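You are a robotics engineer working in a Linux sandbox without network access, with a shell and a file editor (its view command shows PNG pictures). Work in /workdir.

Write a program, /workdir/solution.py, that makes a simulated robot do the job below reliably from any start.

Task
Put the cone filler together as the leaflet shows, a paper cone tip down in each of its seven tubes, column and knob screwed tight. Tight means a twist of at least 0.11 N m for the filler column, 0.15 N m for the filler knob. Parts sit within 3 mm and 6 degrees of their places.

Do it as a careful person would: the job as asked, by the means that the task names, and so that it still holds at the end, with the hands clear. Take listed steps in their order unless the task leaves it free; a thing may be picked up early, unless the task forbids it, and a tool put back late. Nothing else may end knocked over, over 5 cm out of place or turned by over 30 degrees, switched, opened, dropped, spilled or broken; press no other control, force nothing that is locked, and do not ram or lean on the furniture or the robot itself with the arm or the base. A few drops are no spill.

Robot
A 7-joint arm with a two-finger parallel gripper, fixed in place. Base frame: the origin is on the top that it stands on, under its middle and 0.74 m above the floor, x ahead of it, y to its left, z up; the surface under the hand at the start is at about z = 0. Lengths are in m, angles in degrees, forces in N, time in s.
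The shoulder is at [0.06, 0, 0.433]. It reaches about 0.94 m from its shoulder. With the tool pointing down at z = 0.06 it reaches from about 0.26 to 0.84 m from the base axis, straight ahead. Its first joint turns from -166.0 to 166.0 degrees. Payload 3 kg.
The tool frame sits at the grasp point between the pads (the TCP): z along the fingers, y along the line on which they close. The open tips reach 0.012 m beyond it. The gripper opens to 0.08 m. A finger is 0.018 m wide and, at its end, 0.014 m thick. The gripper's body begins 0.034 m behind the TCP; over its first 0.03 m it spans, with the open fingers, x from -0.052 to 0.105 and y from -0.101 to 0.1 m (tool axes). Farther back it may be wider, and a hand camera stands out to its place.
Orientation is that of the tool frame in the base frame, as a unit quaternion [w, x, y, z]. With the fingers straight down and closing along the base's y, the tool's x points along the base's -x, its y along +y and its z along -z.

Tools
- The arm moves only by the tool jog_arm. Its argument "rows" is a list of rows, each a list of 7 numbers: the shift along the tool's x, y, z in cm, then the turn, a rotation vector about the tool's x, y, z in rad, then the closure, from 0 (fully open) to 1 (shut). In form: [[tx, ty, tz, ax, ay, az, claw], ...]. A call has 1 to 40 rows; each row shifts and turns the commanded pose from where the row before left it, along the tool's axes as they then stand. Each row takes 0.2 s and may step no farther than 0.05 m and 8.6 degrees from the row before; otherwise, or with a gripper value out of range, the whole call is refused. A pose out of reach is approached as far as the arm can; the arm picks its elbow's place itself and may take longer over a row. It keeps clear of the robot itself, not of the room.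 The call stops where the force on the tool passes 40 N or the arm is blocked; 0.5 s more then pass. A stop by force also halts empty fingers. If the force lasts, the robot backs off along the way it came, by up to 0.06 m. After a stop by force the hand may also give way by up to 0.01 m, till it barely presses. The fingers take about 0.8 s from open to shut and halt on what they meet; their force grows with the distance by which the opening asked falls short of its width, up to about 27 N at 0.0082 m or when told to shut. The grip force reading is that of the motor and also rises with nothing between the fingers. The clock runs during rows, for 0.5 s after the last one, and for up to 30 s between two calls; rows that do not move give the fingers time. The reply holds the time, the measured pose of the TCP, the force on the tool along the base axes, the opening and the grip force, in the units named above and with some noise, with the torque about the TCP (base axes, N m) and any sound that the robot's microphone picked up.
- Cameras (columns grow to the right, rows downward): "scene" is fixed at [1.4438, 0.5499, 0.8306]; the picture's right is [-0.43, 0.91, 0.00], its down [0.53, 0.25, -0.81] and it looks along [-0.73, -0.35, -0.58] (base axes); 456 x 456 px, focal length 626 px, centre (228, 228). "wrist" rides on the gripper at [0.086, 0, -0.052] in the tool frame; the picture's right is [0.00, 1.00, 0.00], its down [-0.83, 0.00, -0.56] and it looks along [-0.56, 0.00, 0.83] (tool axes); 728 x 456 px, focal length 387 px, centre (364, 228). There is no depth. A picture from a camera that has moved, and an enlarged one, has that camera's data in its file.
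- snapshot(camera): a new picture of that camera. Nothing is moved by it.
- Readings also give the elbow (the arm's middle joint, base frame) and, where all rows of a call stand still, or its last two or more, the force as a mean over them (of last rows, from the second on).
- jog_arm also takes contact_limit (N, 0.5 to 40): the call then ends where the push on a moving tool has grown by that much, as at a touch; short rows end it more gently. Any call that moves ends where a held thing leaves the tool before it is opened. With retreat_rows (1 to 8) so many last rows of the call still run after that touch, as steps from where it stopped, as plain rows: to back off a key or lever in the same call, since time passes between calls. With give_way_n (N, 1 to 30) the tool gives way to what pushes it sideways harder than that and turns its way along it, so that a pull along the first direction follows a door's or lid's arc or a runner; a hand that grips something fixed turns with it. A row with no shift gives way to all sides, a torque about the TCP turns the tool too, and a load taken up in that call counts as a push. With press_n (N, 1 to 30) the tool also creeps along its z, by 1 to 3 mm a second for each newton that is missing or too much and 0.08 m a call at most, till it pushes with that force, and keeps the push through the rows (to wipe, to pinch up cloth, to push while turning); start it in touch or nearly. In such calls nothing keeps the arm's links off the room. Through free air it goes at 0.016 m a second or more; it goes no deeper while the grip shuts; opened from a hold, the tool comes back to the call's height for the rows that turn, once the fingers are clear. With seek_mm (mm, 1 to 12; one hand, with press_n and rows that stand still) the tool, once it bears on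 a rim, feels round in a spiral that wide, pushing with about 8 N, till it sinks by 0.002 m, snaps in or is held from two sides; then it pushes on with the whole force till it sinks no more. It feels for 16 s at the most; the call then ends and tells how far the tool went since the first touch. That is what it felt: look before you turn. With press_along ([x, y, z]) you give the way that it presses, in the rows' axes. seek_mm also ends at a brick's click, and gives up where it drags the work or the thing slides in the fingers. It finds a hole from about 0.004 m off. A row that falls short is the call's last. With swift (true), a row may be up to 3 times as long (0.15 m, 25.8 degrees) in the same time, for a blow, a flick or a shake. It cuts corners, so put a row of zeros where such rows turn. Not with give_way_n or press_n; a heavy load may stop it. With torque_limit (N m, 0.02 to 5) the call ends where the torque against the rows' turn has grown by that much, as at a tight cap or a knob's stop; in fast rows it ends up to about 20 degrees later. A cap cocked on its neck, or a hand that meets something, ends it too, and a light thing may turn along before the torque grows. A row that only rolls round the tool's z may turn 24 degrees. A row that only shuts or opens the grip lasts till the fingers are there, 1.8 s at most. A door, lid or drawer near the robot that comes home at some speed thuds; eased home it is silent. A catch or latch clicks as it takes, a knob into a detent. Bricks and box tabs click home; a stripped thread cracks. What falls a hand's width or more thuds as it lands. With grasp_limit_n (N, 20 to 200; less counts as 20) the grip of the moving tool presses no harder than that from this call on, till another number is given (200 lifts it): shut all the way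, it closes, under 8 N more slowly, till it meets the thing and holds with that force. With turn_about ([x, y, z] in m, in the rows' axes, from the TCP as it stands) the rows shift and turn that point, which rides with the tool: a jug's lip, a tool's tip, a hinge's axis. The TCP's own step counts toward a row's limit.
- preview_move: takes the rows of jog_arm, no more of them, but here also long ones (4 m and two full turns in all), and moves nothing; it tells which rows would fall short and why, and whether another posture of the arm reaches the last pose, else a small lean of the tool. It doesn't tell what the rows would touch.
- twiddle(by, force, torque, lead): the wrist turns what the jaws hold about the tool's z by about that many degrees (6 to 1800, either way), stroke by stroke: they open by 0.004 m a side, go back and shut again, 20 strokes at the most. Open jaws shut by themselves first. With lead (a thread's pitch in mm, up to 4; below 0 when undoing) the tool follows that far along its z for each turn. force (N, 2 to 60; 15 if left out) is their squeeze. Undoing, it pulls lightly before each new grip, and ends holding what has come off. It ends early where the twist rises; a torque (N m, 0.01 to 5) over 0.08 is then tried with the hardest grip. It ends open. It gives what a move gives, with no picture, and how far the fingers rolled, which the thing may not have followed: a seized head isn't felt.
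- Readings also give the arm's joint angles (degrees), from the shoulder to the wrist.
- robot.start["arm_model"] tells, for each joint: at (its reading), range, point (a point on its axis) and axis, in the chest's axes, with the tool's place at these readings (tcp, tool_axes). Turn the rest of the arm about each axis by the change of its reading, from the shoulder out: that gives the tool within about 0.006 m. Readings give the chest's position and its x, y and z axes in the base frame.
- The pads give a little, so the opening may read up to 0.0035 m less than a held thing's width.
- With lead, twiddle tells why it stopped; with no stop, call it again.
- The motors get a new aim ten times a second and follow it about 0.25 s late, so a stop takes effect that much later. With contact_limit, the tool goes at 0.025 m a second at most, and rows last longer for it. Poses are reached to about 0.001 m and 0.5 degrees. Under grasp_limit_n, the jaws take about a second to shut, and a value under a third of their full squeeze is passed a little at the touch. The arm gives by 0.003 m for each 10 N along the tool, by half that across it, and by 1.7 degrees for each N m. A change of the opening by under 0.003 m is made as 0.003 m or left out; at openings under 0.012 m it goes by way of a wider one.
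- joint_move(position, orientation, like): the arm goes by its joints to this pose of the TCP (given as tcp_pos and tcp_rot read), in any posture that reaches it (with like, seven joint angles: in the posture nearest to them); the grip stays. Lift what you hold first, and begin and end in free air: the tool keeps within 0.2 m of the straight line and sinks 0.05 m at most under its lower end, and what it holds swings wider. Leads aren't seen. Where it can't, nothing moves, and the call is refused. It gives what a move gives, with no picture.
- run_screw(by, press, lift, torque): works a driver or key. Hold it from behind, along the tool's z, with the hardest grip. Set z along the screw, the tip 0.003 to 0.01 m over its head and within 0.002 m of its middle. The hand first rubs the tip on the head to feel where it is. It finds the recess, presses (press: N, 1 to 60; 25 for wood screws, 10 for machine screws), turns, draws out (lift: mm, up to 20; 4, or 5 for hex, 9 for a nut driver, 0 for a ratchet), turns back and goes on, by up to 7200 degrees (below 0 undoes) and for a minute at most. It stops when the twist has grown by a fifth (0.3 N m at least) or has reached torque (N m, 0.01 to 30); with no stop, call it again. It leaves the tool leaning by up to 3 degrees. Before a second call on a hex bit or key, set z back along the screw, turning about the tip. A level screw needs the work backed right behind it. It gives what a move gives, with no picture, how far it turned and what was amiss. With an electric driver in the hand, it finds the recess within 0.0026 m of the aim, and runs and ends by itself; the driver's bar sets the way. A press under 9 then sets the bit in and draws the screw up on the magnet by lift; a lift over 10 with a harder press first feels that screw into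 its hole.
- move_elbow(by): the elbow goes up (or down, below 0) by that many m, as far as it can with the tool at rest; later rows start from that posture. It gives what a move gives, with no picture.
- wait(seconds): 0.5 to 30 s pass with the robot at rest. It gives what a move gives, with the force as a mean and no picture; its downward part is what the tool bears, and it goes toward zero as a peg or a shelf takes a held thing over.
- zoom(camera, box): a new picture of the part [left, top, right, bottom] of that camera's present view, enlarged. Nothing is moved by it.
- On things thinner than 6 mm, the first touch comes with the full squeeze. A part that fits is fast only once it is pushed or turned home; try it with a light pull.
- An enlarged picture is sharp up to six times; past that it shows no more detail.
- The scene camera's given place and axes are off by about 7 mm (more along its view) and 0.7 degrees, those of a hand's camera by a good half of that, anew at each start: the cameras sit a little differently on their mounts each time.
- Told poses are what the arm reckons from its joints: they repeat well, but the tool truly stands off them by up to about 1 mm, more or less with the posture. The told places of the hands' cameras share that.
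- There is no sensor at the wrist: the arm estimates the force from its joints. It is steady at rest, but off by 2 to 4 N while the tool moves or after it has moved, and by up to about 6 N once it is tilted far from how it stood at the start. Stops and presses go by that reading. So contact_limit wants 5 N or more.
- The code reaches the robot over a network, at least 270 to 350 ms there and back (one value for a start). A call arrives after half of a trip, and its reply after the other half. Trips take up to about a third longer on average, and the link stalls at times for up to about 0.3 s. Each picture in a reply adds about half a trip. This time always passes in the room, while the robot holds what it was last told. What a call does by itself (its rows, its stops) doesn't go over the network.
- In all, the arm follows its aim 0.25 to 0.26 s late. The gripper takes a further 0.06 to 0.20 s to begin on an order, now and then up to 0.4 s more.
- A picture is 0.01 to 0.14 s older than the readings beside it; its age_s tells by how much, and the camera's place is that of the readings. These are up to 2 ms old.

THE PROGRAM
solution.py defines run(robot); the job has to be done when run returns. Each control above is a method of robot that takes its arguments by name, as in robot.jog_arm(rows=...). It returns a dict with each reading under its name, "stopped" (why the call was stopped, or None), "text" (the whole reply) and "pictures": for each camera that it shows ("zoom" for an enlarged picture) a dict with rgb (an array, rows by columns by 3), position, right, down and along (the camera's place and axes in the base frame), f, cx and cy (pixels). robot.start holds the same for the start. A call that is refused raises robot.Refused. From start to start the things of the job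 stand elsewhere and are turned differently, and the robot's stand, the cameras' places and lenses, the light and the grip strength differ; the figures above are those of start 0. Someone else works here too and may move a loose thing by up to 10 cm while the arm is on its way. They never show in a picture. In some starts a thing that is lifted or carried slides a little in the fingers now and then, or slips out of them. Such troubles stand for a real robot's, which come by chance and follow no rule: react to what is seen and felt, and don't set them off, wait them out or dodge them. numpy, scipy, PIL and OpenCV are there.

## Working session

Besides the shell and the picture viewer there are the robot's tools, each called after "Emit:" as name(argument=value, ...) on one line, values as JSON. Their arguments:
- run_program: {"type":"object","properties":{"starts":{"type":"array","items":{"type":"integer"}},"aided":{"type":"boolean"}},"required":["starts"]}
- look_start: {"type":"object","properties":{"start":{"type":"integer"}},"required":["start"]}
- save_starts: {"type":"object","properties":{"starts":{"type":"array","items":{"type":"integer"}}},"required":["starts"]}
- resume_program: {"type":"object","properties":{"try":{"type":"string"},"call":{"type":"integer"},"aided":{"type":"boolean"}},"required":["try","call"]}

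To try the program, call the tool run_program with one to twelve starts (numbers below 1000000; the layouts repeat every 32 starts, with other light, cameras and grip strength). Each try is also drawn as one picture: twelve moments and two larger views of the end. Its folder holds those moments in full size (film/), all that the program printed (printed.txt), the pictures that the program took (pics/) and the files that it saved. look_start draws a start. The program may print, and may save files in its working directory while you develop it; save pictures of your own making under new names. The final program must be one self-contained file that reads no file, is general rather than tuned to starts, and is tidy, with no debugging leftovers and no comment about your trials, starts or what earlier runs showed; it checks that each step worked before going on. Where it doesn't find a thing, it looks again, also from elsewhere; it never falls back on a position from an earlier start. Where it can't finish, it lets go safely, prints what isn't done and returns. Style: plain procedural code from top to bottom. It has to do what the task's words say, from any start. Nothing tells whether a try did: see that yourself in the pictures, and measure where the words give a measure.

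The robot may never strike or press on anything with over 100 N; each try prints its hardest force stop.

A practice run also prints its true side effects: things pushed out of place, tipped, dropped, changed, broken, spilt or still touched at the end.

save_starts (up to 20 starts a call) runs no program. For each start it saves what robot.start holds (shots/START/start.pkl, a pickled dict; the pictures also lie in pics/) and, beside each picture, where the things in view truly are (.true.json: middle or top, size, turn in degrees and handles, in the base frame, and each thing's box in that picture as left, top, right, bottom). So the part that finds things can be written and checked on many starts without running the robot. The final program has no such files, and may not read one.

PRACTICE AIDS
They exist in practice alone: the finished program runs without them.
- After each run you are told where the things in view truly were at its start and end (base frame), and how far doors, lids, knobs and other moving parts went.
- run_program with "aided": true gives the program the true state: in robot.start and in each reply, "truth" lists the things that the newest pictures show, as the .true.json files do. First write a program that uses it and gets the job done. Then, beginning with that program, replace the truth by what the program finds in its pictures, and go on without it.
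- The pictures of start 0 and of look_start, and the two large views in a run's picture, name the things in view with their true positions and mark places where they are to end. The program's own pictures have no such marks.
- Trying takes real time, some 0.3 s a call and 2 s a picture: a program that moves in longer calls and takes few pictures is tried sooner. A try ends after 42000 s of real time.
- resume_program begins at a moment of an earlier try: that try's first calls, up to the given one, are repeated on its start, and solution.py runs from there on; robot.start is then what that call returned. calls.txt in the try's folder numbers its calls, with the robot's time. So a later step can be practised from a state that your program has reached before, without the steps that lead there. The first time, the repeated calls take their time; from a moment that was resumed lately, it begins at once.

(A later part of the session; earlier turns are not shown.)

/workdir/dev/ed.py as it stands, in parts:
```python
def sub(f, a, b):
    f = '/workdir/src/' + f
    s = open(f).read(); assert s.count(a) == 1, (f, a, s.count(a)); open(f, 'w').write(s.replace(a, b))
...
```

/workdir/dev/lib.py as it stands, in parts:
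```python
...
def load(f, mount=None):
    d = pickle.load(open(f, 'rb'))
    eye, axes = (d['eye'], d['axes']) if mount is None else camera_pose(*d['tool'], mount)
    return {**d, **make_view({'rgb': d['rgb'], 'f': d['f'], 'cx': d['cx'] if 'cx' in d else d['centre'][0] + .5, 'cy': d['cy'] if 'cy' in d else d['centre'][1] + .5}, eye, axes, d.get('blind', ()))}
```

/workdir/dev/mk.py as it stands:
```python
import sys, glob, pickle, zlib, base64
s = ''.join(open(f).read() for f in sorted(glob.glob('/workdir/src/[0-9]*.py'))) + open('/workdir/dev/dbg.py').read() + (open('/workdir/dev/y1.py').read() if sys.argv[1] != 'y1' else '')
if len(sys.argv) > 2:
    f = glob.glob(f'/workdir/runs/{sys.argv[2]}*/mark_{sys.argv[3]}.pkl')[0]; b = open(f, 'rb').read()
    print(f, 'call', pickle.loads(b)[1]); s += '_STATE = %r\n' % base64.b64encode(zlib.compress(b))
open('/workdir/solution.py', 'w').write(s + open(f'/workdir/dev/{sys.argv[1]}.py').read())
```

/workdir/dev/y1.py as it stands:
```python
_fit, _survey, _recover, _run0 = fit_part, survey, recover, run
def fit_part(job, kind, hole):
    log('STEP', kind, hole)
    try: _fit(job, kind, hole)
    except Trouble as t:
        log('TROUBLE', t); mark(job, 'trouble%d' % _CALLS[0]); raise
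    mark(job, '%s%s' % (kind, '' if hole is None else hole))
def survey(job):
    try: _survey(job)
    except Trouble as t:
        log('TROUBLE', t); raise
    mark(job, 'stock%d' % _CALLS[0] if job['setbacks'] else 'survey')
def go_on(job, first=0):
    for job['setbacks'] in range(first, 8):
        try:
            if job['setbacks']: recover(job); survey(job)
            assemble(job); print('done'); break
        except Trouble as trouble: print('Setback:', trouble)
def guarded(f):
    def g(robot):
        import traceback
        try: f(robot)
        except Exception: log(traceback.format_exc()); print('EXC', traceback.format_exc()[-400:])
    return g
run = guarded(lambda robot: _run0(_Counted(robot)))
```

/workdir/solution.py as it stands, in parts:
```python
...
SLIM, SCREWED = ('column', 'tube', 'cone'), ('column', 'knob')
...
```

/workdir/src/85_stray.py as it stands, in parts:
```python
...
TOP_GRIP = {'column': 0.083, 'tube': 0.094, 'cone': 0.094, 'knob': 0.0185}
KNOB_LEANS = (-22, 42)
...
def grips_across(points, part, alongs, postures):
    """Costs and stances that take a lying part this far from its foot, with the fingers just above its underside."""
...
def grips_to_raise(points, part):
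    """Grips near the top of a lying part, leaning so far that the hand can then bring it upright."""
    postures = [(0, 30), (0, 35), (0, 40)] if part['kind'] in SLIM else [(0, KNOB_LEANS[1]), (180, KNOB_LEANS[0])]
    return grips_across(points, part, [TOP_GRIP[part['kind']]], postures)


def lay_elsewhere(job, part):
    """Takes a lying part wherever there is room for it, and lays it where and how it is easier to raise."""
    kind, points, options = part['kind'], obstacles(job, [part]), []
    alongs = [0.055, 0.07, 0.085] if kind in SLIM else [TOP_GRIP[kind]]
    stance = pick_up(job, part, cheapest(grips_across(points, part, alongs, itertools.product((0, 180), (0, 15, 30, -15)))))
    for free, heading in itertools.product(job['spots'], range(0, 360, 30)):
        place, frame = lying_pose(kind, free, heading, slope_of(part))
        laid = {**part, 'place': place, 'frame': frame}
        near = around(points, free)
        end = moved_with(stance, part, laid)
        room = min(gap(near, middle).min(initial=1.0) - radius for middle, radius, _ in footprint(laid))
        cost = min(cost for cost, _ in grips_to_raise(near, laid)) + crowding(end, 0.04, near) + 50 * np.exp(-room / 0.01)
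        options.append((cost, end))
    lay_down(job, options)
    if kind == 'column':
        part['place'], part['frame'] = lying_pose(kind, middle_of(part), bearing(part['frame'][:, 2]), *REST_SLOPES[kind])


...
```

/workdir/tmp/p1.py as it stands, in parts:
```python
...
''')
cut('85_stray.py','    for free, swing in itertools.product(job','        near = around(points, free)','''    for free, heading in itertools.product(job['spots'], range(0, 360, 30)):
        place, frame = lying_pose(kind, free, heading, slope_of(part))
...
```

```bash
cd /workdir; cut -c1-230 runs/064_start32/log.txt | sed -n 1,90p
```

```text
  #51 wait t97 [476.3, 177.7, 281.6, 56.3, -0.1] q [28, -2, -5, 146, 0, 36, -33] F [-1.2, 0.3, -1.5] M [-0.02, -0.08, 0.14] w 0.032 0.0 NOT 
  #52 jog_ t98 [476.2, 177.7, 281.6, 56.3, -0.1] q [28, -2, -5, 146, 0, 36, -33] F [-1.3, 0.4, -1.6] M [-0.04, -0.08, 0.14] w 0.032 0.0  
way 11.7 0.475 198.1
  #54 join t101 [571.9, 111.0, 475.4, 33.9, 14.8] q [-1, 3, 16, 106, -6, 85, -18] F [-1.0, 0.5, 0.2] M [0.09, -0.06, 0.14] w 0.032 0.1  
  look 0
way 24.0 0.49 494.2
  #56 join t103 [510.1, -13.9, 490.3, 33.9, 27.9] q [-33, -5, 36, 112, -11, 96, -30] F [0.1, 2.6, 1.2] M [-0.07, -0.02, 0.17] w 0.032 0.1  
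  look 1
way 13.5 0.49 487.3
  #58 join t107 [475.5, 94.7, 489.2, -205.8, 32.1] q [3, -37, 14, 152, -19, 40, -125] F [-1.4, -1.1, -2.2] M [0.25, -0.25, 0.08] w 0.032 0.1  
  #59 join t110 [459.0, 148.7, 488.3, -146.0, 33.9] q [33, -40, -15, 158, -3, 28, -193] F [-1.9, -1.5, -1.7] M [0.33, -0.1, 0.21] w 0.032 0.0  
  look 2
way 3.7 0.489 487.3
  #61 join t112 [456.9, 54.7, 480.1, -145.9, 18.1] q [28, -40, -22, 151, -8, 50, -200] F [-1.3, -0.1, 0.2] M [-0.02, 0.06, -0.15] w 0.032 0.2  
  look 3
way 2.1 0.481 311.7
  #63 join t115 [535.0, 76.5, 287.1, -170.7, 10.2] q [12, -1, -3, 148, 0, 23, -180] F [-2.4, -1.1, -3.4] M [0.16, -0.21, 0.15] w 0.032 0.0  
  look 4
way 11.5 0.287 311.7
  #65 join t121 [440.7, 61.4, 287.0, 9.1, 9.9] q [8, -9, 2, 151, 1, 48, -1] F [-1.1, 0.9, -0.4] M [0.16, -0.02, 0.18] w 0.032 0.1  
  look 5
way 4.3 0.287 311.7
  #67 join t124 [470.8, 24.1, 287.1, 69.4, 10.1] q [2, -7, 4, 150, -12, 43, -54] F [-1.7, 2.6, -0.6] M [-0.2, -0.12, 0.09] w 0.032 0.1  
  look 6
filler 0.78 [0.1, -0.1, -0.8] -0.1
review column None 0.04 [0.0, 1.5, 40.0]
disc [0.97, 0.23, 0.21, 0.19, 0.19, 0.18, 0.16] [[731.6, 34.4, 0.0]]
dish [0.85, 0.23, 0.21, 0.17, 0.17, 0.12, 0.12] [[272.3, 47.1, 0.0]]
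tube [0.73, 0.64, 0.64, 0.63, 0.5, 0.38, 0.38, 0.29, 0.26] [[720.9, 163.1, 6.0], [738.3, 215.8, 6.0], [696.3, 212.5, 6.0], [762.9, 167.1, 6.0], [805.7, 170.5, 6.0], [482.3, -172.9, 6.0], [780.4, 218.5, 6.0]]
cone [0.76, 0.75, 0.73, 0.72, 0.71, 0.61, 0.61, 0.45, 0.44, 0.37, 0.35, 0.34, 0.31] [[212.9, 267.1, 6.0], [296.9, 271.1, 6.0], [338.9, 272.4, 6.0], [319.6, 221.8, 6.0], [254.9, 269.1, 6.0], [235.6, 217.7, 6.0], [277.6, 219.1, 6.0]
knob [0.77] [[403.6, -51.6, 0.0]]
column [0.27] [[516.9, -334.8, 10.0]]
way 6.5 0.311 177.9
  #69 join t134 [316.3, 292.9, 310.4, -131.1, 10.0] q [50, -20, -2, 163, -1, 26, -179] F [-0.5, 0.1, -1.7] M [0.18, -0.01, 0.04] w 0.032 0.0  
  look 7
way 5.5 0.311 182.4
  #71 join t137 [335.3, 235.7, 310.2, -191.3, 9.9] q [38, -23, 5, 165, -11, 33, -117] F [-2.6, -0.6, -2.0] M [0.15, -0.26, -0.01] w 0.032 0.1  
  look 8
cone [0.89, 0.8, 0.8, 0.8, 0.79, 0.71, 0.67, 0.21, 0.19, 0.18, 0.18, 0.17] [[319.7, 221.1, 6.0], [213.0, 266.5, 6.0], [236.3, 217.8, 6.0], [278.3, 219.8, 6.0], [338.3, 272.4, 6.0], [255.0, 268.5, 6.0], [297.0, 270.5, 6.0]]
way 11.1 0.311 182.4
  #73 join t141 [703.6, 179.2, 310.5, 15.3, 10.1] q [22, 34, -8, 86, 5, 70, -3] F [-1.3, -0.2, 1.1] M [0.13, -0.05, 0.16] w 0.032 0.1  
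  look 9
way 6.6 0.311 186.4
  #75 join t147 [818.8, 212.3, 310.1, -164.5, 9.7] q [13, 46, 4, 70, -3, 54, -178] F [-0.9, 0.0, 0.3] M [0.03, -0.11, 0.04] w 0.032 0.1  
  look 10
tube [0.82, 0.82, 0.81, 0.78, 0.76, 0.73, 0.72, 0.2, 0.2, 0.2, 0.17, 0.16, 0.14] [[804.8, 171.1, 6.0], [738.1, 215.7, 6.0], [762.8, 167.7, 6.0], [780.2, 219.1, 6.0], [721.5, 164.4, 6.0], [696.8, 213.0, 6.0], [822.1, 222.4, 6.0]]
way 5.6 0.311 110.1
  #77 join t151 [442.2, -57.7, 201.8, -188.4, 10.0] q [-6, 2, -3, 164, -1, 3, -179] F [-1.5, -0.8, -1.2] M [0.23, -0.19, 0.0] w 0.032 0.1  
  look 11
way 10.3 0.202 79.1
  #79 join t155 [417.9, -88.1, 201.6, -248.2, 9.8] q [-3, 0, -14, 163, -36, 13, -94] F [-0.2, -0.2, -0.5] M [0.35, 0.05, -0.11] w 0.032 0.1  
  look 12
stray knob 0.92 [403.1, -51.6, 12.5] False
way 5.9 0.202 83.0
  #81 join t168 [493.8, 95.8, 198.4, -167.4, 9.9] q [-11, 10, 19, 153, -20, 8, -166] F [-2.6, -0.6, -2.2] M [0.09, -0.28, 0.19] w 0.032 0.2  
  look 13
way 11.2 0.199 134.6
  #83 join t174 [417.5, 78.9, 199.0, 12.3, 10.2] q [9, 3, 4, 156, 0, 32, 0] F [0.0, 0.9, -1.3] M [0.02, -0.03, 0.0] w 0.032 0.1  
  look 14
stray column 0.81 [457.6, 86.1, 33.2] -103
MARK stock84 84 cpu 18
STEP column None
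cheapest [(53.2, [0.45, 0.07, 0.04, -102.7, 30.0]), (54.1, [0.45, 0.07, 0.04, -102.7, 35.0])]
cheapest [(3.0, [0.46, 0.1, 0.04, 77.3, 0.0]), (3.4, [0.46, 0.1, 0.04, -102.7, 0.0])]
  #85 jog_ t176 [417.3, 78.8, 198.7, 12.4, 10.2] q [9, 3, 4, 156, 0, 32, 0] F [-0.2, 1.0, -1.2] M [0.04, -0.05, 0.0] w 0.0292 0.0  
way 4.8 0.2 51.2
  #86 join t179 [459.5, 95.6, 200.0, 77.4, 0.1] q [5, 6, 8, 154, -2, 20, -62] F [0.2, 1.5, 0.3] M [-0.16, -0.08, 0.2] w 0.0292 0.1  
  #87 join t180 [459.5, 95.5, 110.1, 77.2, -0.1] q [12, 23, 1, 151, -2, 6, -62] F [-1.1, 0.3, -1.0] M [0.19, -0.33, -0.02] w 0.0292 0.1  
  look 15
sight column 0.84 [-0.1, 4.6, 0.0] [471.7, 153.9, 38.5]
  #89 jog_ t182 [460.3, 100.2, 97.0, 78.3, -0.2] q [12, 26, 1, 150, -3, 4, -62] F [-0.7, -0.1, 1.5] M [0.09, 0.09, 0.07] w 0.0292 0.0  
  look 16
sight column 0.85 [0.7, 2.0, -0.0] [472.4, 155.9, 38.5]
  #91 jog_ t187 [461.2, 101.6, 39.7, 78.3, -0.2] q [13, 38, 0, 145, -3, -2, -61] F [-2.0, 0.7, 0.0] M [0.08, -0.14, 0.23] w 0.0292 0.0  
  #92 jog_ t188 [461.0, 101.7, 39.9, 78.3, -0.2] q [13, 38, 0, 145, -4, -2, -62] F [-2.6, 0.8, 0.4] M [0.06, -0.18, 0.21] w 0.0218 44.3  
  #93 jog_ t190 [461.0, 101.7, 39.9, 78.3, -0.2] q [13, 38, 0, 145, -4, -2, -62] F [-2.1, 0.9, -0.1] M [0.03, -0.21, 0.22] w 0.0296 0.1  
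TROUBLE the jaws missed the column
MARK trouble93 93 cpu 19
  #94 jog_ t191 [461.0, 101.7, 39.9, 78.3, -0.2] q [13, 38, 0, 145, -4, -2, -62] F [-1.9, 0.8, -0.1] M [0.06, -0.2, 0.21] w 0.0296 0.0  
way 25.3 0.475 3.0
  #96 join t193 [460.7, 102.3, 130.0, 78.2, -0.1] q [20, 20, -4, 151, 8, 9, -70] F [0.1, 1.0, -0.9] M [0.08, 0.02, -0.11] w 0.0296 0.2  
  #97 join t195 [461.0, 101.9, 250.4, 78.2, -0.0] q [23, -3, -8, 154, -1, 29, -63] F [-1.6, 1.4, -0.3] M [0.05, -0.21, -0.12] w 0.0296 0.1  
  #98 join t198 [555.2, 213.6, 475.1, -15.8, 14.9] q [38, 4, -18, 105, 10, 83, 33] F [-1.0, 0.6, 0.5] M [-0.01, -0.2, 0.05] w 0.0296 0.1  
  look 17
way 27.1 0.49 494.2
  #100 join t201 [508.9, -2.8, 490.1, -15.5, 28.2] q [60, -3, -62, 109, 4, 100, 14] F [0.7, 2.5, 0.5] M [-0.08, 0.06, 0.11] w 0.0296 0.0  
  look 18
way 13.4 0.49 487.3
  #102 join t204 [481.4, 89.7, 489.5, 74.3, 30.8] q [52, -13, -27, 122, -28, 92, -42] F [-1.5, -2.0, 0.9] M [0.54, -0.35, 0.05] w 0.0296 0.0  
  #103 join t207 [453.2, 181.6, 489.2, -195.6, 33.9] q [32, -34, -1, 150, -36, 45, -111] F [-2.5, -1.1, -0.2] M [0.12, -0.28, 0.24] w 0.0296 0.1  
```

```bash
cd /workdir/dev; cat v.py; python3 v.py 064_start32 "[13,14,15,16]" 2 1
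```

```text
import sys
from lib import *
fs=sorted(glob.glob(f'/workdir/runs/{sys.argv[1]}*/*look.pkl')); idx=eval(sys.argv[2]) if len(sys.argv)>2 else range(len(fs))
show([pickle.load(open(fs[i],'rb'))['rgb'] for i in idx], int(sys.argv[3]) if len(sys.argv)>3 else 2, float(sys.argv[4]) if len(sys.argv)>4 else 1)
```

View /workdir/tmp/m.png

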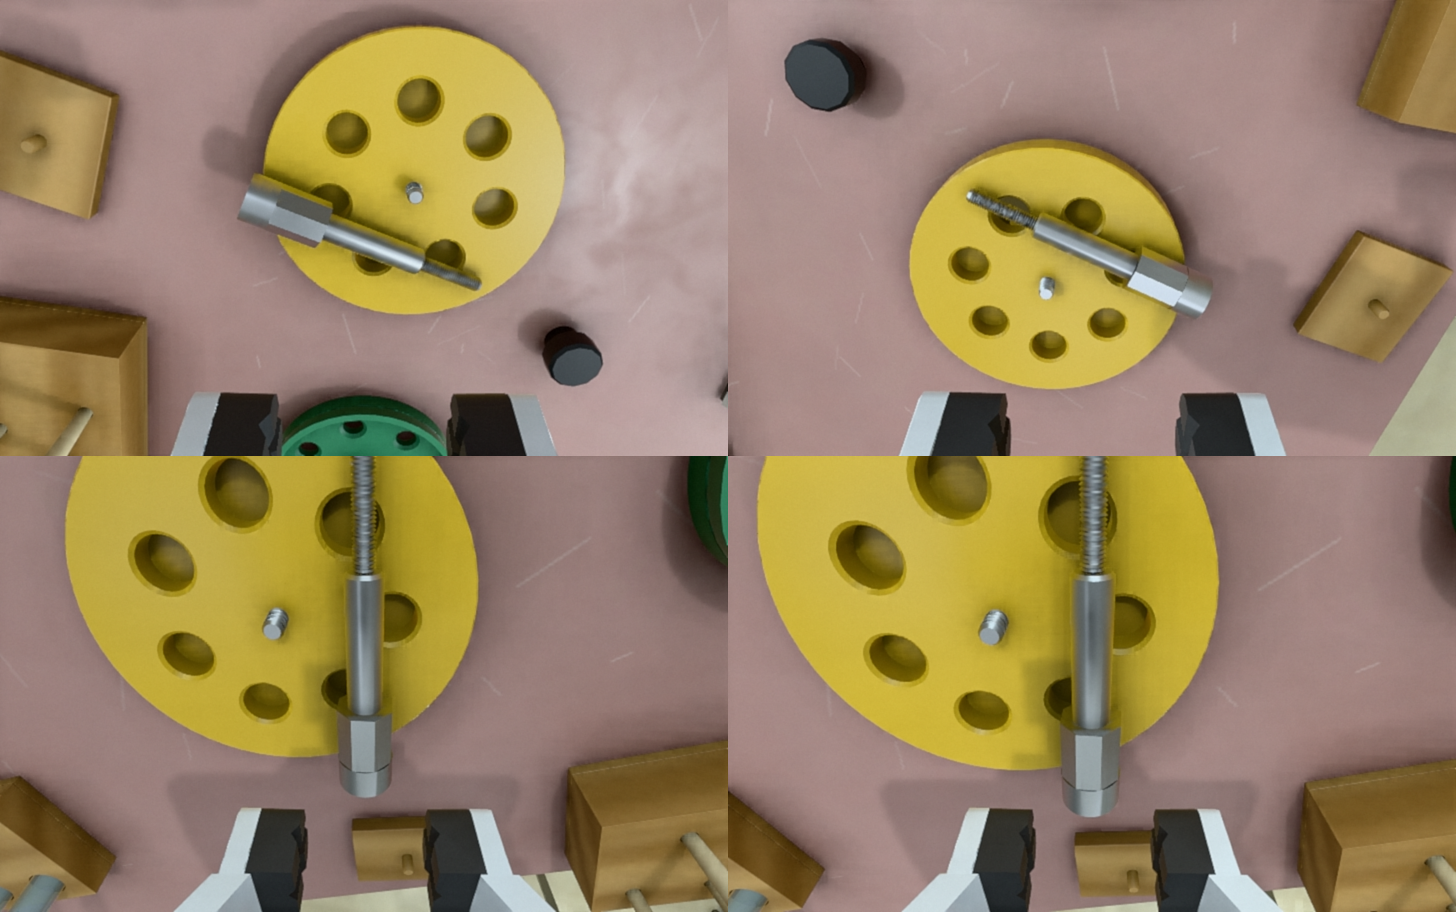

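```bash
cd /workdir; python3 - <<'EOF'
import sys; sys.path.insert(0,'/workdir/dev')
from ed import *
sub('85_stray.py','[0.055, 0.07, 0.085]','[0.068, 0.085]')
EOF
python3 dev/mk.py x22 063_start32 drop
```

```text
/workdir/runs/063_start32/mark_drop.pkl call 50
```

Emit:
resume_program(try="063_start32", call=50)

```text
start 32: the program ran to its end; ended at 438 s after 124 calls; force stops 0; side effects: none; picture: runs/065_start32/film.png
truly, at the start (base frame, m): filler base middle [0.488, 0.069, 0.017], turned 178.0 degrees; guide disc middle [0.732, 0.034, 0.011], turned 113.0 degrees; cone tube middle [0.822, 0.222, 0.059], turned -175.0 degrees; paper cone middle [0.339, 0.272, 0.061], turned -177.0 degrees; cone tube middle [0.78, 0.219, 0.059], turned -175.0 degrees; paper cone middle [0.297, 0.27, 0.061], turned -177.0 degrees; cone tube middle [0.738, 0.215, 0.059], turned -175.0 degrees; paper cone middle [0.255, 0.268, 0.061], turned -177.0 degrees; cone tube middle [0.696, 0.212, 0.059], turned -175.0 degrees; paper cone middle [0.213, 0.266, 0.061], turned -177.0 degrees; cone tube middle [0.805, 0.17, 0.059], turned -175.0 degrees; paper cone middle [0.32, 0.221, 0.061], turned -177.0 degrees; cone tube middle [0.763, 0.167, 0.059], turned -175.0 degrees; paper cone middle [0.278, 0.219, 0.061], turned -177.0 degrees; cone tube middle [0.721, 0.164, 0.059], turned -175.0 degrees; paper cone middle [0.236, 0.217, 0.061], turned -177.0 degrees
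truly, at the end (base frame, m): filler base middle [0.488, 0.069, 0.017], turned 178.0 degrees; guide disc middle [0.732, 0.034, 0.011], turned 113.0 degrees; cone tube middle [0.822, 0.222, 0.059], turned -175.0 degrees; paper cone middle [0.339, 0.272, 0.061], turned -177.0 degrees; cone tube middle [0.78, 0.219, 0.059], turned -175.0 degrees; paper cone middle [0.297, 0.27, 0.061], turned -177.0 degrees; cone tube middle [0.738, 0.215, 0.059], turned -175.0 degrees; paper cone middle [0.255, 0.268, 0.061], turned -177.0 degrees; cone tube middle [0.696, 0.212, 0.059], turned -175.0 degrees; paper cone middle [0.213, 0.266, 0.061], turned -177.0 degrees; cone tube middle [0.805, 0.17, 0.059], turned -175.0 degrees; paper cone middle [0.32, 0.221, 0.061], turned -177.0 degrees; cone tube middle [0.763, 0.167, 0.059], turned -175.0 degrees; paper cone middle [0.278, 0.219, 0.061], turned -177.0 degrees; cone tube middle [0.721, 0.164, 0.059], turned -175.0 degrees; paper cone middle [0.236, 0.217, 0.061], turned -177.0 degrees
column done {'column'}
```

```bash
cd /workdir; cut -c1-200 runs/065_start32/log.txt | sed -n '/STEP column/,$p' | grep -v "^way\|  look" | head -70; for s in 33 49 42 51 53 35 44 38 48 52; do python3 - <<EOF
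import pickle
print($s, pickle.load(open('/workdir/runs/063_start$s/mark_drop.pkl','rb'))[1])
EOF
done; python3 dev/mk.py x22 063_start33 drop
```

```text
STEP column None
cheapest [(51.0, [0.45, 0.07, 0.04, -102.64, 30.0]), (51.8, [0.45, 0.07, 0.04, -102.64, 35.0])]
cheapest [(24.5, [0.45, 0.07, 0.04, 77.36, 30.0]), (28.3, [0.46, 0.08, 0.04, -102.64, 30.0])]
  #85 jog_ t178 [416.9, 78.2, 198.4, 12.6, 10.0] q [9, 3, 3, 156, 0, 32, 0] F [0.3, 2.2, 1.0] M [-0.06, 0.04, 0.14] w 0.0292 0.0  
  #86 join t180 [453.0, 66.8, 200.3, 77.5, 30.1] q [13, 10, 5, 144, -37, 48, -30] F [-3.0, 0.9, -0.9] M [-0.16, -0.21, 0.09] w 0.0292 0.1  
  #87 join t181 [453.3, 67.0, 140.8, 77.2, 30.1] q [27, 20, -10, 142, -37, 39, -27] F [-2.1, 1.2, 0.3] M [0.05, -0.27, 0.22] w 0.0292 0.1  
  #88 join t182 [453.2, 66.8, 110.3, 77.2, 30.1] q [33, 26, -16, 141, -34, 34, -28] F [-2.9, 1.1, 0.8] M [0.07, -0.23, 0.22] w 0.0292 0.0  
sight column 0.83 [-0.5, 1.4, 0.0] [471.2, 150.8, 37.9]
  #90 jog_ t184 [454.4, 68.1, 96.5, 78.2, 30.1] q [33, 29, -16, 140, -35, 33, -27] F [-1.1, -0.8, 0.7] M [0.0, -0.29, 0.1] w 0.0292 0.1  
sight column 0.83 [-0.5, 0.6, 0.0] [470.7, 151.4, 37.9]
  #92 jog_ t189 [454.7, 69.0, 41.0, 78.7, 30.1] q [33, 39, -16, 136, -36, 27, -24] F [-1.7, -0.1, 0.1] M [-0.08, -0.07, 0.03] w 0.0289 0.0  
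  #93 jog_ t190 [454.7, 69.0, 41.0, 78.7, 30.1] q [33, 39, -16, 136, -36, 27, -24] F [-0.4, 0.5, -0.1] M [-0.16, -0.05, 0.04] w 0.0129 43.9  
  #94 jog_ t192 [454.1, 68.2, 76.0, 78.7, 30.2] q [33, 33, -16, 139, -36, 30, -26] F [-1.9, -1.7, -1.4] M [0.18, -0.12, 0.08] w 0.0129 43.9  
cheapest [(4.8, [0.58, 0.27, 0.02, -90.0, 30.0]), (5.4, [0.59, 0.27, 0.02, 240.0, 30.0])]
  #95 join t194 [454.3, 68.5, 136.1, 78.8, 30.1] q [42, 23, -23, 143, -30, 36, -32] F [-0.9, 0.8, -1.4] M [-0.13, -0.15, -0.14] w 0.0129 43.6  
  #96 join t197 [454.4, 68.0, 269.5, 78.9, 29.9] q [93, -1, -74, 145, -32, 56, -37] F [-1.0, 0.3, -2.4] M [-0.12, -0.1, -0.16] w 0.0129 43.9  
  #97 join t201 [577.4, 268.6, 267.9, -89.8, 30.0] q [25, 17, -2, 125, 51, 37, 72] F [-1.8, 1.3, -3.6] M [0.18, -0.06, -0.19] w 0.0129 44.2  
  #98 join t203 [577.8, 269.5, 118.0, -90.0, 30.0] q [13, 38, 13, 119, 60, 23, 57] F [-0.5, 0.5, -2.0] M [0.26, 0.05, 0.09] w 0.0129 44.1  
  #99 join t204 [578.0, 269.0, 58.4, -90.0, 30.0] q [12, 47, 15, 114, 63, 19, 51] F [-1.7, -1.5, -1.0] M [0.63, -0.08, 0.08] w 0.0129 44.4  
  #100 jog_ t207 [577.8, 269.2, 19.1, -89.9, 29.9] q [11, 53, 16, 110, 64, 17, 48] F [-1.7, 1.1, 3.1] M [-0.1, -0.04, 0.18] w 0.0129 43.6  
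  #101 jog_ t208 [577.6, 268.7, 18.4, -89.9, 29.9] q [11, 53, 16, 109, 64, 17, 48] F [-1.0, 1.5, 2.4] M [-0.1, 0.18, 0.16] w 0.0401 0.1  
  #102 jog_ t210 [577.7, 268.6, 58.4, -89.9, 29.7] q [12, 47, 15, 114, 62, 19, 51] F [-0.8, -0.3, -1.7] M [0.31, 0.25, 0.02] w 0.0401 0.2  
cheapest [(1.1, [0.58, 0.27, 0.02, 90.1, 30.0]), (1.5, [0.58, 0.27, 0.02, 90.1, 35.0])]
  #103 jog_ t211 [577.8, 268.8, 58.3, -89.9, 29.9] q [12, 47, 15, 114, 62, 19, 51] F [-0.9, -0.4, -1.6] M [0.31, 0.24, 0.01] w 0.0299 0.0  
  #104 join t213 [577.6, 268.9, 178.9, -90.0, 29.8] q [17, 28, 8, 122, 56, 28, 63] F [-0.9, 0.2, -0.4] M [0.0, 0.08, 0.04] w 0.0299 0.0  
  #105 join t215 [578.0, 267.9, 200.2, 0.1, 30.1] q [23, 39, 1, 94, 11, 75, 18] F [-0.3, 1.8, 2.3] M [-0.13, -0.2, 0.05] w 0.0299 0.0  
  #106 join t218 [577.6, 267.7, 199.7, -269.6, 29.9] q [35, 34, -1, 105, -27, 62, -39] F [-1.0, -1.6, -0.7] M [0.13, -0.08, 0.05] w 0.0299 0.1  
  #107 join t219 [577.8, 267.9, 87.1, -269.9, 30.0] q [42, 48, -10, 101, -22, 51, -39] F [-2.7, -0.2, 1.0] M [-0.15, -0.39, 0.15] w 0.0299 0.1  
sight column 0.7 [0.2, -3.1, 0.0] [578.1, 182.1, 15.4]
  #109 jog_ t221 [578.3, 264.3, 73.8, -269.9, 29.9] q [42, 50, -10, 101, -22, 50, -38] F [-2.0, -0.1, -0.7] M [0.2, -0.15, 0.11] w 0.0299 0.0  
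sight column 0.69 [-0.1, 3.8, 0.0] [578.0, 185.9, 15.4]
  #111 jog_ t226 [578.6, 268.4, 17.6, -269.9, 29.9] q [41, 58, -9, 95, -22, 48, -37] F [-1.6, 1.3, 0.7] M [-0.04, -0.24, 0.13] w 0.0299 0.1  
  #112 jog_ t227 [578.4, 268.9, 17.8, -270.0, 29.9] q [41, 58, -9, 95, -22, 48, -37] F [-1.8, 1.5, -0.1] M [0.02, -0.32, 0.11] w 0.0129 43.7  
  #113 jog_ t229 [578.0, 268.6, 52.6, -269.9, 30.1] q [42, 53, -9, 99, -23, 49, -37] F [-2.3, -0.9, -3.6] M [0.1, -0.11, 0.05] w 0.0129 44.2  
cheapest [(92.3, [0.52, -0.08, 0.08, -178.03, -65.1]), (92.5, [0.52, -0.08, 0.08, -166.03, -65.1])]
  #114 join t231 [577.7, 268.4, 202.6, -269.8, 30.1] q [42, 34, -9, 106, -23, 61, -42] F [-1.6, 0.1, -3.9] M [0.06, -0.09, -0.03] w 0.0129 44.2  
  #115 join t232 [572.8, 233.9, 268.0, -261.0, 20.5] q [40, 19, -12, 118, -20, 52, -57] F [-1.5, -0.3, -2.1] M [-0.02, -0.38, 0.13] w 0.0129 44.4  
  #116 join t237 [527.1, -80.7, 263.0, -178.3, -65.1] q [-8, 42, 2, 88, -9, 115, -186] F [-1.4, 4.6, -1.3] M [0.03, 0.21, 0.47] w 0.0129 44.4  
  #117 join t238 [527.7, -80.6, 142.6, -177.9, -65.3] q [-6, 56, -1, 83, -7, 106, -186] F [-1.1, 2.4, 1.3] M [0.19, -0.07, 0.39] w 0.0129 44.3  
  #119 jog_ t242 [526.5, -80.6, 182.5, -178.0, -65.3] q [-6, 51, 0, 86, -8, 108, -186] F [-1.9, 3.6, -0.8] M [0.03, 0.07, 0.18] w 0.0129 43.6  
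held column 2 score 0.43 moved [-2.4, -0.1, 0.6] turned [ 0.  -0.5 -0. ] offset [68.4, -0.1, 44.0] 
  #121 jog_ t251 [529.2, -80.5, 88.6, -178.0, -64.6] q [-6, 62, -1, 79, -7, 103, -185] F [0.0, 2.4, 0.5] M [0.09, 0.13, 0.23] w 0.0129 43.6  
  #122 jog_ t252 [528.6, -80.7, 81.1, -178.0, -64.7] q [-6, 64, -1, 78, -7, 102, -185] F [-2.4, 3.3, -1.0] M [0.05, 0.16, 0.53] w 0.0129 43.6  
  #123 jog_ t254 [528.6, -80.7, 81.2, -178.0, -64.7] q [-6, 64, -1, 78, -7, 102, -185] F [-2.3, 3.4, 0.4] M [0.05, 0.2, 0.55] w 0.0299 0.0  
  #124 jog_ t256 [528.2, -80.5, 131.1, -178.0, -64.6] q [-6, 57, 0, 83, -8, 105, -185] F [-1.3, 3.8, 1.4] M [-0.01, 0.05, 0.23] w 0.0299 0.0  
grips [(1.4, [-10.0, 0.0]), (1.4, [-34.0, 0.0]), (1.4, [-46.0, 0.0])]
cheapest [(1.4, [0.52, -0.08, 0.1, -10.02, 0.0]), (1.4, [0.52, -0.08, 0.1, -34.02, 0.0])]
  #125 jog_ t258 [528.2, -80.5, 131.1, -178.0, -64.7] q [-6, 57, 0, 83, -8, 105, -185] F [-1.3, 3.8, 1.2] M [-0.02, 0.06, 0.25] w 0.0299 0.0  
  #126 join t260 [526.5, -80.3, 249.4, -192.8, -59.7] q [-15, 40, 5, 92, 0, 108, -176] F [-0.4, 3.5, -0.2] M [0.06, 0.32, 0.4] w 0.0299 0.1  
  #127 join t262 [521.6, -80.7, 249.4, 63.8, -25.0] q [-14, 5, 0, 144, 46, 35, -117] F [-0.5, 0.3, 0.2] M [0.14, 0.05, 0.1] w 0.0299 0.0  
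  #128 join t266 [518.1, -80.6, 249.8, -9.9, 0.2] q [-3, 4, -6, 144, 1, 32, -1] F [-0.4, 0.6, 0.0] M [0.02, 0.0, 0.09] w 0.0299 0.1  
  #129 join t268 [517.9, -81.3, 167.2, -9.9, 0.2] q [-9, 17, -1, 143, 1, 19, -1] F [0.0, 0.2, 0.0] M [0.09, 0.02, 0.21] w 0.0299 0.0  
sight column 0.7 [-0.2, -0.2, -0.0] [518.0, -81.1, -0.0]
  #131 jog_ t269 [517.7, -81.1, 153.5, -9.9, 0.2] q [-9, 20, 0, 143, 1, 18, -1] F [-1.8, 1.0, 0.0] M [-0.03, -0.19, 0.18] w 0.0299 0.1  
sight column 0.73 [0.0, 0.0, -0.0] [518.0, -81.1, -0.0]
  #133 jog_ t274 [518.2, -81.1, 97.0, -9.9, 0.1] q [-10, 30, 0, 140, 1, 10, -1] F [-0.5, 0.7, 0.5] M [-0.03, 0.01, 0.13] w 0.0299 0.1  
  #134 jog_ t275 [518.1, -81.0, 96.9, -9.9, 0.1] q [-10, 30, 0, 140, 1, 10, -1] F [-0.3, 0.9, 0.5] M [0.02, 0.02, 0.13] w 0.0129 43.1  
  #135 jog_ t277 [517.6, -81.4, 131.9, -9.9, 0.2] q [-10, 23, 0, 142, 1, 15, -1] F [-2.5, 1.3, -3.2] M [-0.09, -0.22, 0.04] w 0.0129 44.2  
ends [(3.8, [141.0, 0.0]), (4.2, [153.0, 0.0]), (5.6, [117.0, 0.0])]
  #136 join t279 [514.5, -67.5, 282.4, 3.7, -0.0] q [-2, -1, -6, 145, 0, 36, -12] F [-0.2, -0.3, -2.5] M [-0.02, -0.04, 0.09] w 0.0129 44.2  
  #137 join t283 [487.3, 68.9, 271.6, -219.2, 0.2] q [-20, -4, 30, 150, 4, 33, -134] F [-1.0, -0.9, -1.4] M [0.12, -0.18, -0.06] w 0.0129 43.9  
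  #138 jog_ t288 [487.3, 68.8, 177.0, -218.6, 0.0] q [-22, 14, 27, 149, -20, 19, -118] F [-0.8, 1.8, 0.3] M [-0.11, -0.13, 0.12] w 0.0129 44.4  
lowered [-0.1, 0.1, 0.1]
held column 1 score 0.66 moved [-0.5, -0.5, 0.3] turned [ 0.1 -0.2  0. ] offset [-0.6, -0.5, 97.3] 
mouth base 0.95 [0.1, -0.3, 0.1] 0.0
  #140 jog_ t292 [487.8, 68.7, 143.7, -218.6, 0.4] q [-16, 20, 20, 147, -29, 15, -111] F [-1.0, -0.5, -1.7] M [0.11, 0.07, 0.22] w 0.0129 43.8  
lowered [0.0, -0.3, -0.6]
held column 1 score 0.62 moved [-0.2, 0.1, 0.1] turned [-0.1  0.  -0. ] offset [-0.8, -0.4, 97.4] 
mouth base 0.95 [0.0, -0.0, -0.2] -0.0
  #142 jog_ t296 [488.0, 68.1, 139.3, -218.6, 0.4] q [-15, 21, 19, 147, -29, 15, -110] F [-1.1, 1.4, -0.5] M [-0.17, -0.06, 0.06] w 0.0129 43.9  
33 51
49 52
42 50
51 52
53 50
35 51
44 52
38 53
48 51
52 51
/workdir/runs/063_start33/mark_drop.pkl call 51
```

```bash
cd /workdir; python3 - <<'EOF'
import sys; sys.path.insert(0,'/workdir/dev')
from ed import *
sub('85_stray.py','''    postures = [(0, 30), (0, 35), (0, 40)] if part['kind'] in SLIM else [(0, KNOB_LEANS[1]), (180, KNOB_LEANS[0])]
    return grips_across(points, part, [TOP_GRIP[part['kind']]], postures)
''','''    leans = (35, 40) if part['kind'] == 'column' else (30, 35, 40)
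    postures = [(0, lean) for lean in leans] if part['kind'] in SLIM else [(0, KNOB_LEANS[1]), (180, KNOB_LEANS[0])]
    return grips_across(points, part, [TOP_GRIP[part['kind']]], postures)
''')
EOF
cat > dev/mk2.py <<'EOF'
"""mk2.py script run:mark run:mark ... ; picks the state by the tool's place"""
import sys, glob, pickle, zlib, base64
s = ''.join(open(f).read() for f in sorted(glob.glob('/workdir/src/[0-9]*.py'))) + open('/workdir/dev/dbg.py').read() + open('/workdir/dev/y1.py').read()
L = []
for a in sys.argv[2:]:
    r, m = a.split(':')
    f = glob.glob(f'/workdir/runs/{r}*/mark_{m}.pkl')[0]; b = open(f, 'rb').read(); d = pickle.loads(b)
    print(f, 'call', d[1]); L.append((list(map(float, d[0]['place'])), base64.b64encode(zlib.compress(b))))
s += '_STATES = %r\n' % L + '''
_restore = restore
def restore(robot):
    global _STATE
    _STATE = min(_STATES, key=lambda e: np.linalg.norm(np.array(e[0]) - robot.start['tcp_pos']))[1]
    return _restore(robot)
'''
open('/workdir/solution.py', 'w').write(s + open(f'/workdir/dev/{sys.argv[1]}.py').read())
EOF
python3 dev/mk2.py x22 063_start{33,49,42,51,53,35,38,48,52}:drop; ls -la solution.py
```

```text
/workdir/runs/063_start33/mark_drop.pkl call 51
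/workdir/runs/063_start49/mark_drop.pkl call 52
/workdir/runs/063_start42/mark_drop.pkl call 50
/workdir/runs/063_start51/mark_drop.pkl call 52
/workdir/runs/063_start53/mark_drop.pkl call 50
/workdir/runs/063_start35/mark_drop.pkl call 51
/workdir/runs/063_start38/mark_drop.pkl call 53
/workdir/runs/063_start48/mark_drop.pkl call 51
/workdir/runs/063_start52/mark_drop.pkl call 51
-rw-r--r-- 1 agent agent 459978 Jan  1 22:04 solution.py
```

Emit:
resume_program(try="063_start33", call=51)

```text
start 33: the program ran to its end; ended at 556 s after 174 calls; force stops 0; side effects: none; picture: runs/066_start33/film.png
truly, at the start (base frame, m): filler base middle [0.07, -0.529, 0.017], turned 13.0 degrees; guide disc middle [-0.017, -0.754, 0.011], turned -25.0 degrees; cone tube middle [0.196, -0.81, 0.059], turned 98.0 degrees; paper cone middle [0.254, -0.393, 0.061], turned 92.0 degrees; cone tube middle [0.19, -0.768, 0.059], turned 98.0 degrees; paper cone middle [0.252, -0.351, 0.061], turned 92.0 degrees; cone tube middle [0.184, -0.726, 0.059], turned 98.0 degrees; paper cone middle [0.25, -0.309, 0.061], turned 92.0 degrees; cone tube middle [0.179, -0.685, 0.059], turned 98.0 degrees; paper cone middle [0.249, -0.267, 0.061], turned 92.0 degrees; cone tube middle [0.143, -0.796, 0.059], turned 98.0 degrees; paper cone middle [0.203, -0.374, 0.061], turned 92.0 degrees; cone tube middle [0.138, -0.754, 0.059], turned 98.0 degrees; paper cone middle [0.201, -0.332, 0.061], turned 92.0 degrees; cone tube middle [0.132, -0.712, 0.059], turned 98.0 degrees; paper cone middle [0.2, -0.29, 0.061], turned 92.0 degrees
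truly, at the end (base frame, m): filler base middle [0.07, -0.529, 0.017], turned 13.0 degrees; guide disc middle [-0.017, -0.754, 0.011], turned -25.0 degrees; cone tube middle [0.196, -0.81, 0.059], turned 98.0 degrees; paper cone middle [0.254, -0.393, 0.061], turned 92.0 degrees; cone tube middle [0.19, -0.768, 0.059], turned 98.0 degrees; paper cone middle [0.252, -0.351, 0.061], turned 92.0 degrees; cone tube middle [0.184, -0.726, 0.059], turned 98.0 degrees; paper cone middle [0.25, -0.309, 0.061], turned 92.0 degrees; cone tube middle [0.179, -0.685, 0.059], turned 98.0 degrees; paper cone middle [0.249, -0.267, 0.061], turned 92.0 degrees; cone tube middle [0.143, -0.796, 0.059], turned 98.0 degrees; paper cone middle [0.203, -0.374, 0.061], turned 92.0 degrees; cone tube middle [0.138, -0.754, 0.059], turned 98.0 degrees; paper cone middle [0.201, -0.332, 0.061], turned 92.0 degrees; cone tube middle [0.132, -0.712, 0.059], turned 98.0 degrees; paper cone middle [0.2, -0.29, 0.061], turned 92.0 degrees
Setback: the column is out of reach
column done {'column'}
```

Emit:
resume_program(try="063_start49", call=52)

```text
start 49: the program ran to its end; ended at 424 s after 121 calls; force stops 0; side effects: none; picture: runs/067_start49/film.png
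truly, at the start (base frame, m): filler base middle [0.303, 0.411, 0.017], turned -152.0 degrees; guide disc middle [0.496, 0.516, 0.011], turned -134.0 degrees; cone tube middle [0.484, 0.719, 0.059], turned -148.0 degrees; paper cone middle [0.13, 0.351, 0.061], turned -139.0 degrees; cone tube middle [0.448, 0.697, 0.059], turned -148.0 degrees; paper cone middle [0.099, 0.324, 0.061], turned -139.0 degrees; cone tube middle [0.413, 0.675, 0.059], turned -148.0 degrees; paper cone middle [0.067, 0.296, 0.061], turned -139.0 degrees; cone tube middle [0.377, 0.653, 0.059], turned -148.0 degrees; paper cone middle [0.035, 0.268, 0.061], turned -139.0 degrees; cone tube middle [0.493, 0.666, 0.059], turned -148.0 degrees; paper cone middle [0.147, 0.3, 0.061], turned -139.0 degrees; cone tube middle [0.457, 0.644, 0.059], turned -148.0 degrees; paper cone middle [0.116, 0.272, 0.061], turned -139.0 degrees; cone tube middle [0.421, 0.621, 0.059], turned -148.0 degrees; paper cone middle [0.084, 0.244, 0.061], turned -139.0 degrees
truly, at the end (base frame, m): filler base middle [0.303, 0.411, 0.017], turned -152.0 degrees; guide disc middle [0.496, 0.516, 0.011], turned -134.0 degrees; cone tube middle [0.484, 0.719, 0.059], turned -148.0 degrees; paper cone middle [0.13, 0.351, 0.061], turned -139.0 degrees; cone tube middle [0.448, 0.697, 0.059], turned -148.0 degrees; paper cone middle [0.099, 0.324, 0.061], turned -139.0 degrees; cone tube middle [0.413, 0.675, 0.059], turned -148.0 degrees; paper cone middle [0.067, 0.296, 0.061], turned -139.0 degrees; cone tube middle [0.377, 0.653, 0.059], turned -148.0 degrees; paper cone middle [0.035, 0.268, 0.061], turned -139.0 degrees; cone tube middle [0.493, 0.666, 0.059], turned -148.0 degrees; paper cone middle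 [0.147, 0.3, 0.061], turned -139.0 degrees; cone tube middle [0.457, 0.644, 0.059], turned -148.0 degrees; paper cone middle [0.116, 0.272, 0.061], turned -139.0 degrees; cone tube middle [0.421, 0.621, 0.059], turned -148.0 degrees; paper cone middle [0.084, 0.244, 0.061], turned -139.0 degrees
column done {'column'}
```

Emit:
resume_program(try="063_start42", call=50)

```text
start 42: the program ran to its end; ended at 464 s after 120 calls; force stops 0; side effects: none; picture: runs/068_start42/film.png
truly, at the start (base frame, m): filler base middle [0.526, 0.047, 0.017], turned 174.0 degrees; guide disc middle [0.818, 0.015, 0.011], turned -109.0 degrees; cone tube middle [0.816, 0.21, 0.059], turned -175.0 degrees; paper cone middle [0.299, 0.222, 0.061], turned -168.0 degrees; cone tube middle [0.774, 0.207, 0.059], turned -175.0 degrees; paper cone middle [0.258, 0.213, 0.061], turned -168.0 degrees; cone tube middle [0.732, 0.203, 0.059], turned -175.0 degrees; paper cone middle [0.217, 0.205, 0.061], turned -168.0 degrees; cone tube middle [0.69, 0.2, 0.059], turned -175.0 degrees; paper cone middle [0.176, 0.196, 0.061], turned -168.0 degrees; cone tube middle [0.799, 0.158, 0.059], turned -175.0 degrees; paper cone middle [0.289, 0.169, 0.061], turned -168.0 degrees; cone tube middle [0.757, 0.155, 0.059], turned -175.0 degrees; paper cone middle [0.248, 0.16, 0.061], turned -168.0 degrees; cone tube middle [0.715, 0.151, 0.059], turned -175.0 degrees; paper cone middle [0.207, 0.151, 0.061], turned -168.0 degrees
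truly, at the end (base frame, m): filler base middle [0.526, 0.047, 0.017], turned 174.0 degrees; guide disc middle [0.818, 0.015, 0.011], turned -109.0 degrees; cone tube middle [0.816, 0.21, 0.059], turned -175.0 degrees; paper cone middle [0.299, 0.222, 0.061], turned -168.0 degrees; cone tube middle [0.774, 0.207, 0.059], turned -175.0 degrees; paper cone middle [0.258, 0.213, 0.061], turned -168.0 degrees; cone tube middle [0.732, 0.203, 0.059], turned -175.0 degrees; paper cone middle [0.217, 0.205, 0.061], turned -168.0 degrees; cone tube middle [0.69, 0.2, 0.059], turned -175.0 degrees; paper cone middle [0.176, 0.196, 0.061], turned -168.0 degrees; cone tube middle [0.799, 0.158, 0.059], turned -175.0 degrees; paper cone middle [0.289, 0.169, 0.061], turned -168.0 degrees; cone tube middle [0.757, 0.155, 0.059], turned -175.0 degrees; paper cone middle [0.248, 0.16, 0.061], turned -168.0 degrees; cone tube middle [0.715, 0.151, 0.059], turned -175.0 degrees; paper cone middle [0.207, 0.151, 0.061], turned -168.0 degrees
Setback: the column is out of reach
column done {'column'}
```

Emit:
resume_program(try="063_start51", call=52)

```text
start 51: the program ran to its end; ended at 396 s after 97 calls; force stops 0; side effects: none; picture: runs/069_start51/film.png
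truly, at the start (base frame, m): filler base middle [0.373, 0.267, 0.017], turned -47.0 degrees; guide disc middle [0.231, 0.148, 0.011], turned 57.0 degrees; cone tube middle [0.253, -0.059, 0.059], turned 46.0 degrees; paper cone middle [0.658, 0.31, 0.061], turned 56.0 degrees; cone tube middle [0.282, -0.029, 0.059], turned 46.0 degrees; paper cone middle [0.682, 0.345, 0.061], turned 56.0 degrees; cone tube middle [0.311, 0.001, 0.059], turned 46.0 degrees; paper cone middle [0.706, 0.38, 0.061], turned 56.0 degrees; cone tube middle [0.341, 0.031, 0.059], turned 46.0 degrees; paper cone middle [0.729, 0.414, 0.061], turned 56.0 degrees; cone tube middle [0.231, -0.009, 0.059], turned 46.0 degrees; paper cone middle [0.629, 0.356, 0.061], turned 56.0 degrees; cone tube middle [0.261, 0.021, 0.059], turned 46.0 degrees; paper cone middle [0.653, 0.39, 0.061], turned 56.0 degrees; cone tube middle [0.29, 0.051, 0.059], turned 46.0 degrees; paper cone middle [0.676, 0.425, 0.061], turned 56.0 degrees
truly, at the end (base frame, m): filler base middle [0.373, 0.267, 0.017], turned -47.0 degrees; guide disc middle [0.231, 0.148, 0.011], turned 57.0 degrees; cone tube middle [0.253, -0.059, 0.059], turned 46.0 degrees; paper cone middle [0.658, 0.31, 0.061], turned 56.0 degrees; cone tube middle [0.282, -0.029, 0.059], turned 46.0 degrees; paper cone middle [0.682, 0.345, 0.061], turned 56.0 degrees; cone tube middle [0.311, 0.001, 0.059], turned 46.0 degrees; paper cone middle [0.706, 0.38, 0.061], turned 56.0 degrees; cone tube middle [0.341, 0.031, 0.059], turned 46.0 degrees; paper cone middle [0.729, 0.414, 0.061], turned 56.0 degrees; cone tube middle [0.231, -0.009, 0.059], turned 46.0 degrees; paper cone middle [0.629, 0.356, 0.061], turned 56.0 degrees; cone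 tube middle [0.261, 0.021, 0.059], turned 46.0 degrees; paper cone middle [0.653, 0.39, 0.061], turned 56.0 degrees; cone tube middle [0.29, 0.051, 0.059], turned 46.0 degrees; paper cone middle [0.676, 0.425, 0.061], turned 56.0 degrees
column done {'column'}
```

Emit:
resume_program(try="063_start52", call=51)

```text
start 52: the program ran to its end; ended at 405 s after 105 calls; force stops 0; side effects: none; picture: runs/070_start52/film.png
truly, at the start (base frame, m): filler base middle [0.409, 0.206, 0.017], turned 121.0 degrees; guide disc middle [0.23, 0.142, 0.011], turned 138.0 degrees; cone tube middle [0.248, -0.081, 0.059], turned 37.0 degrees; paper cone middle [0.639, 0.325, 0.061], turned 34.0 degrees; cone tube middle [0.281, -0.055, 0.059], turned 37.0 degrees; paper cone middle [0.674, 0.349, 0.061], turned 34.0 degrees; cone tube middle [0.315, -0.03, 0.059], turned 37.0 degrees; paper cone middle [0.709, 0.372, 0.061], turned 34.0 degrees; cone tube middle [0.348, -0.005, 0.059], turned 37.0 degrees; paper cone middle [0.743, 0.396, 0.061], turned 34.0 degrees; cone tube middle [0.234, -0.028, 0.059], turned 37.0 degrees; paper cone middle [0.628, 0.378, 0.061], turned 34.0 degrees; cone tube middle [0.268, -0.003, 0.059], turned 37.0 degrees; paper cone middle [0.663, 0.402, 0.061], turned 34.0 degrees; cone tube middle [0.302, 0.023, 0.059], turned 37.0 degrees; paper cone middle [0.698, 0.425, 0.061], turned 34.0 degrees
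truly, at the end (base frame, m): filler base middle [0.409, 0.206, 0.017], turned 121.0 degrees; guide disc middle [0.23, 0.142, 0.011], turned 138.0 degrees; cone tube middle [0.248, -0.081, 0.059], turned 37.0 degrees; paper cone middle [0.639, 0.325, 0.061], turned 34.0 degrees; cone tube middle [0.281, -0.055, 0.059], turned 37.0 degrees; paper cone middle [0.674, 0.349, 0.061], turned 34.0 degrees; cone tube middle [0.315, -0.03, 0.059], turned 37.0 degrees; paper cone middle [0.709, 0.372, 0.061], turned 34.0 degrees; cone tube middle [0.348, -0.005, 0.059], turned 37.0 degrees; paper cone middle [0.743, 0.396, 0.061], turned 34.0 degrees; cone tube middle [0.234, -0.028, 0.059], turned 37.0 degrees; paper cone middle [0.628, 0.378, 0.061], turned 34.0 degrees; cone tube middle [0.268, -0.003, 0.059], turned 37.0 degrees; paper cone middle [0.663, 0.402, 0.061], turned 34.0 degrees; cone tube middle [0.302, 0.023, 0.059], turned 37.0 degrees; paper cone middle [0.698, 0.425, 0.061], turned 34.0 degrees
column done {'column'}
```

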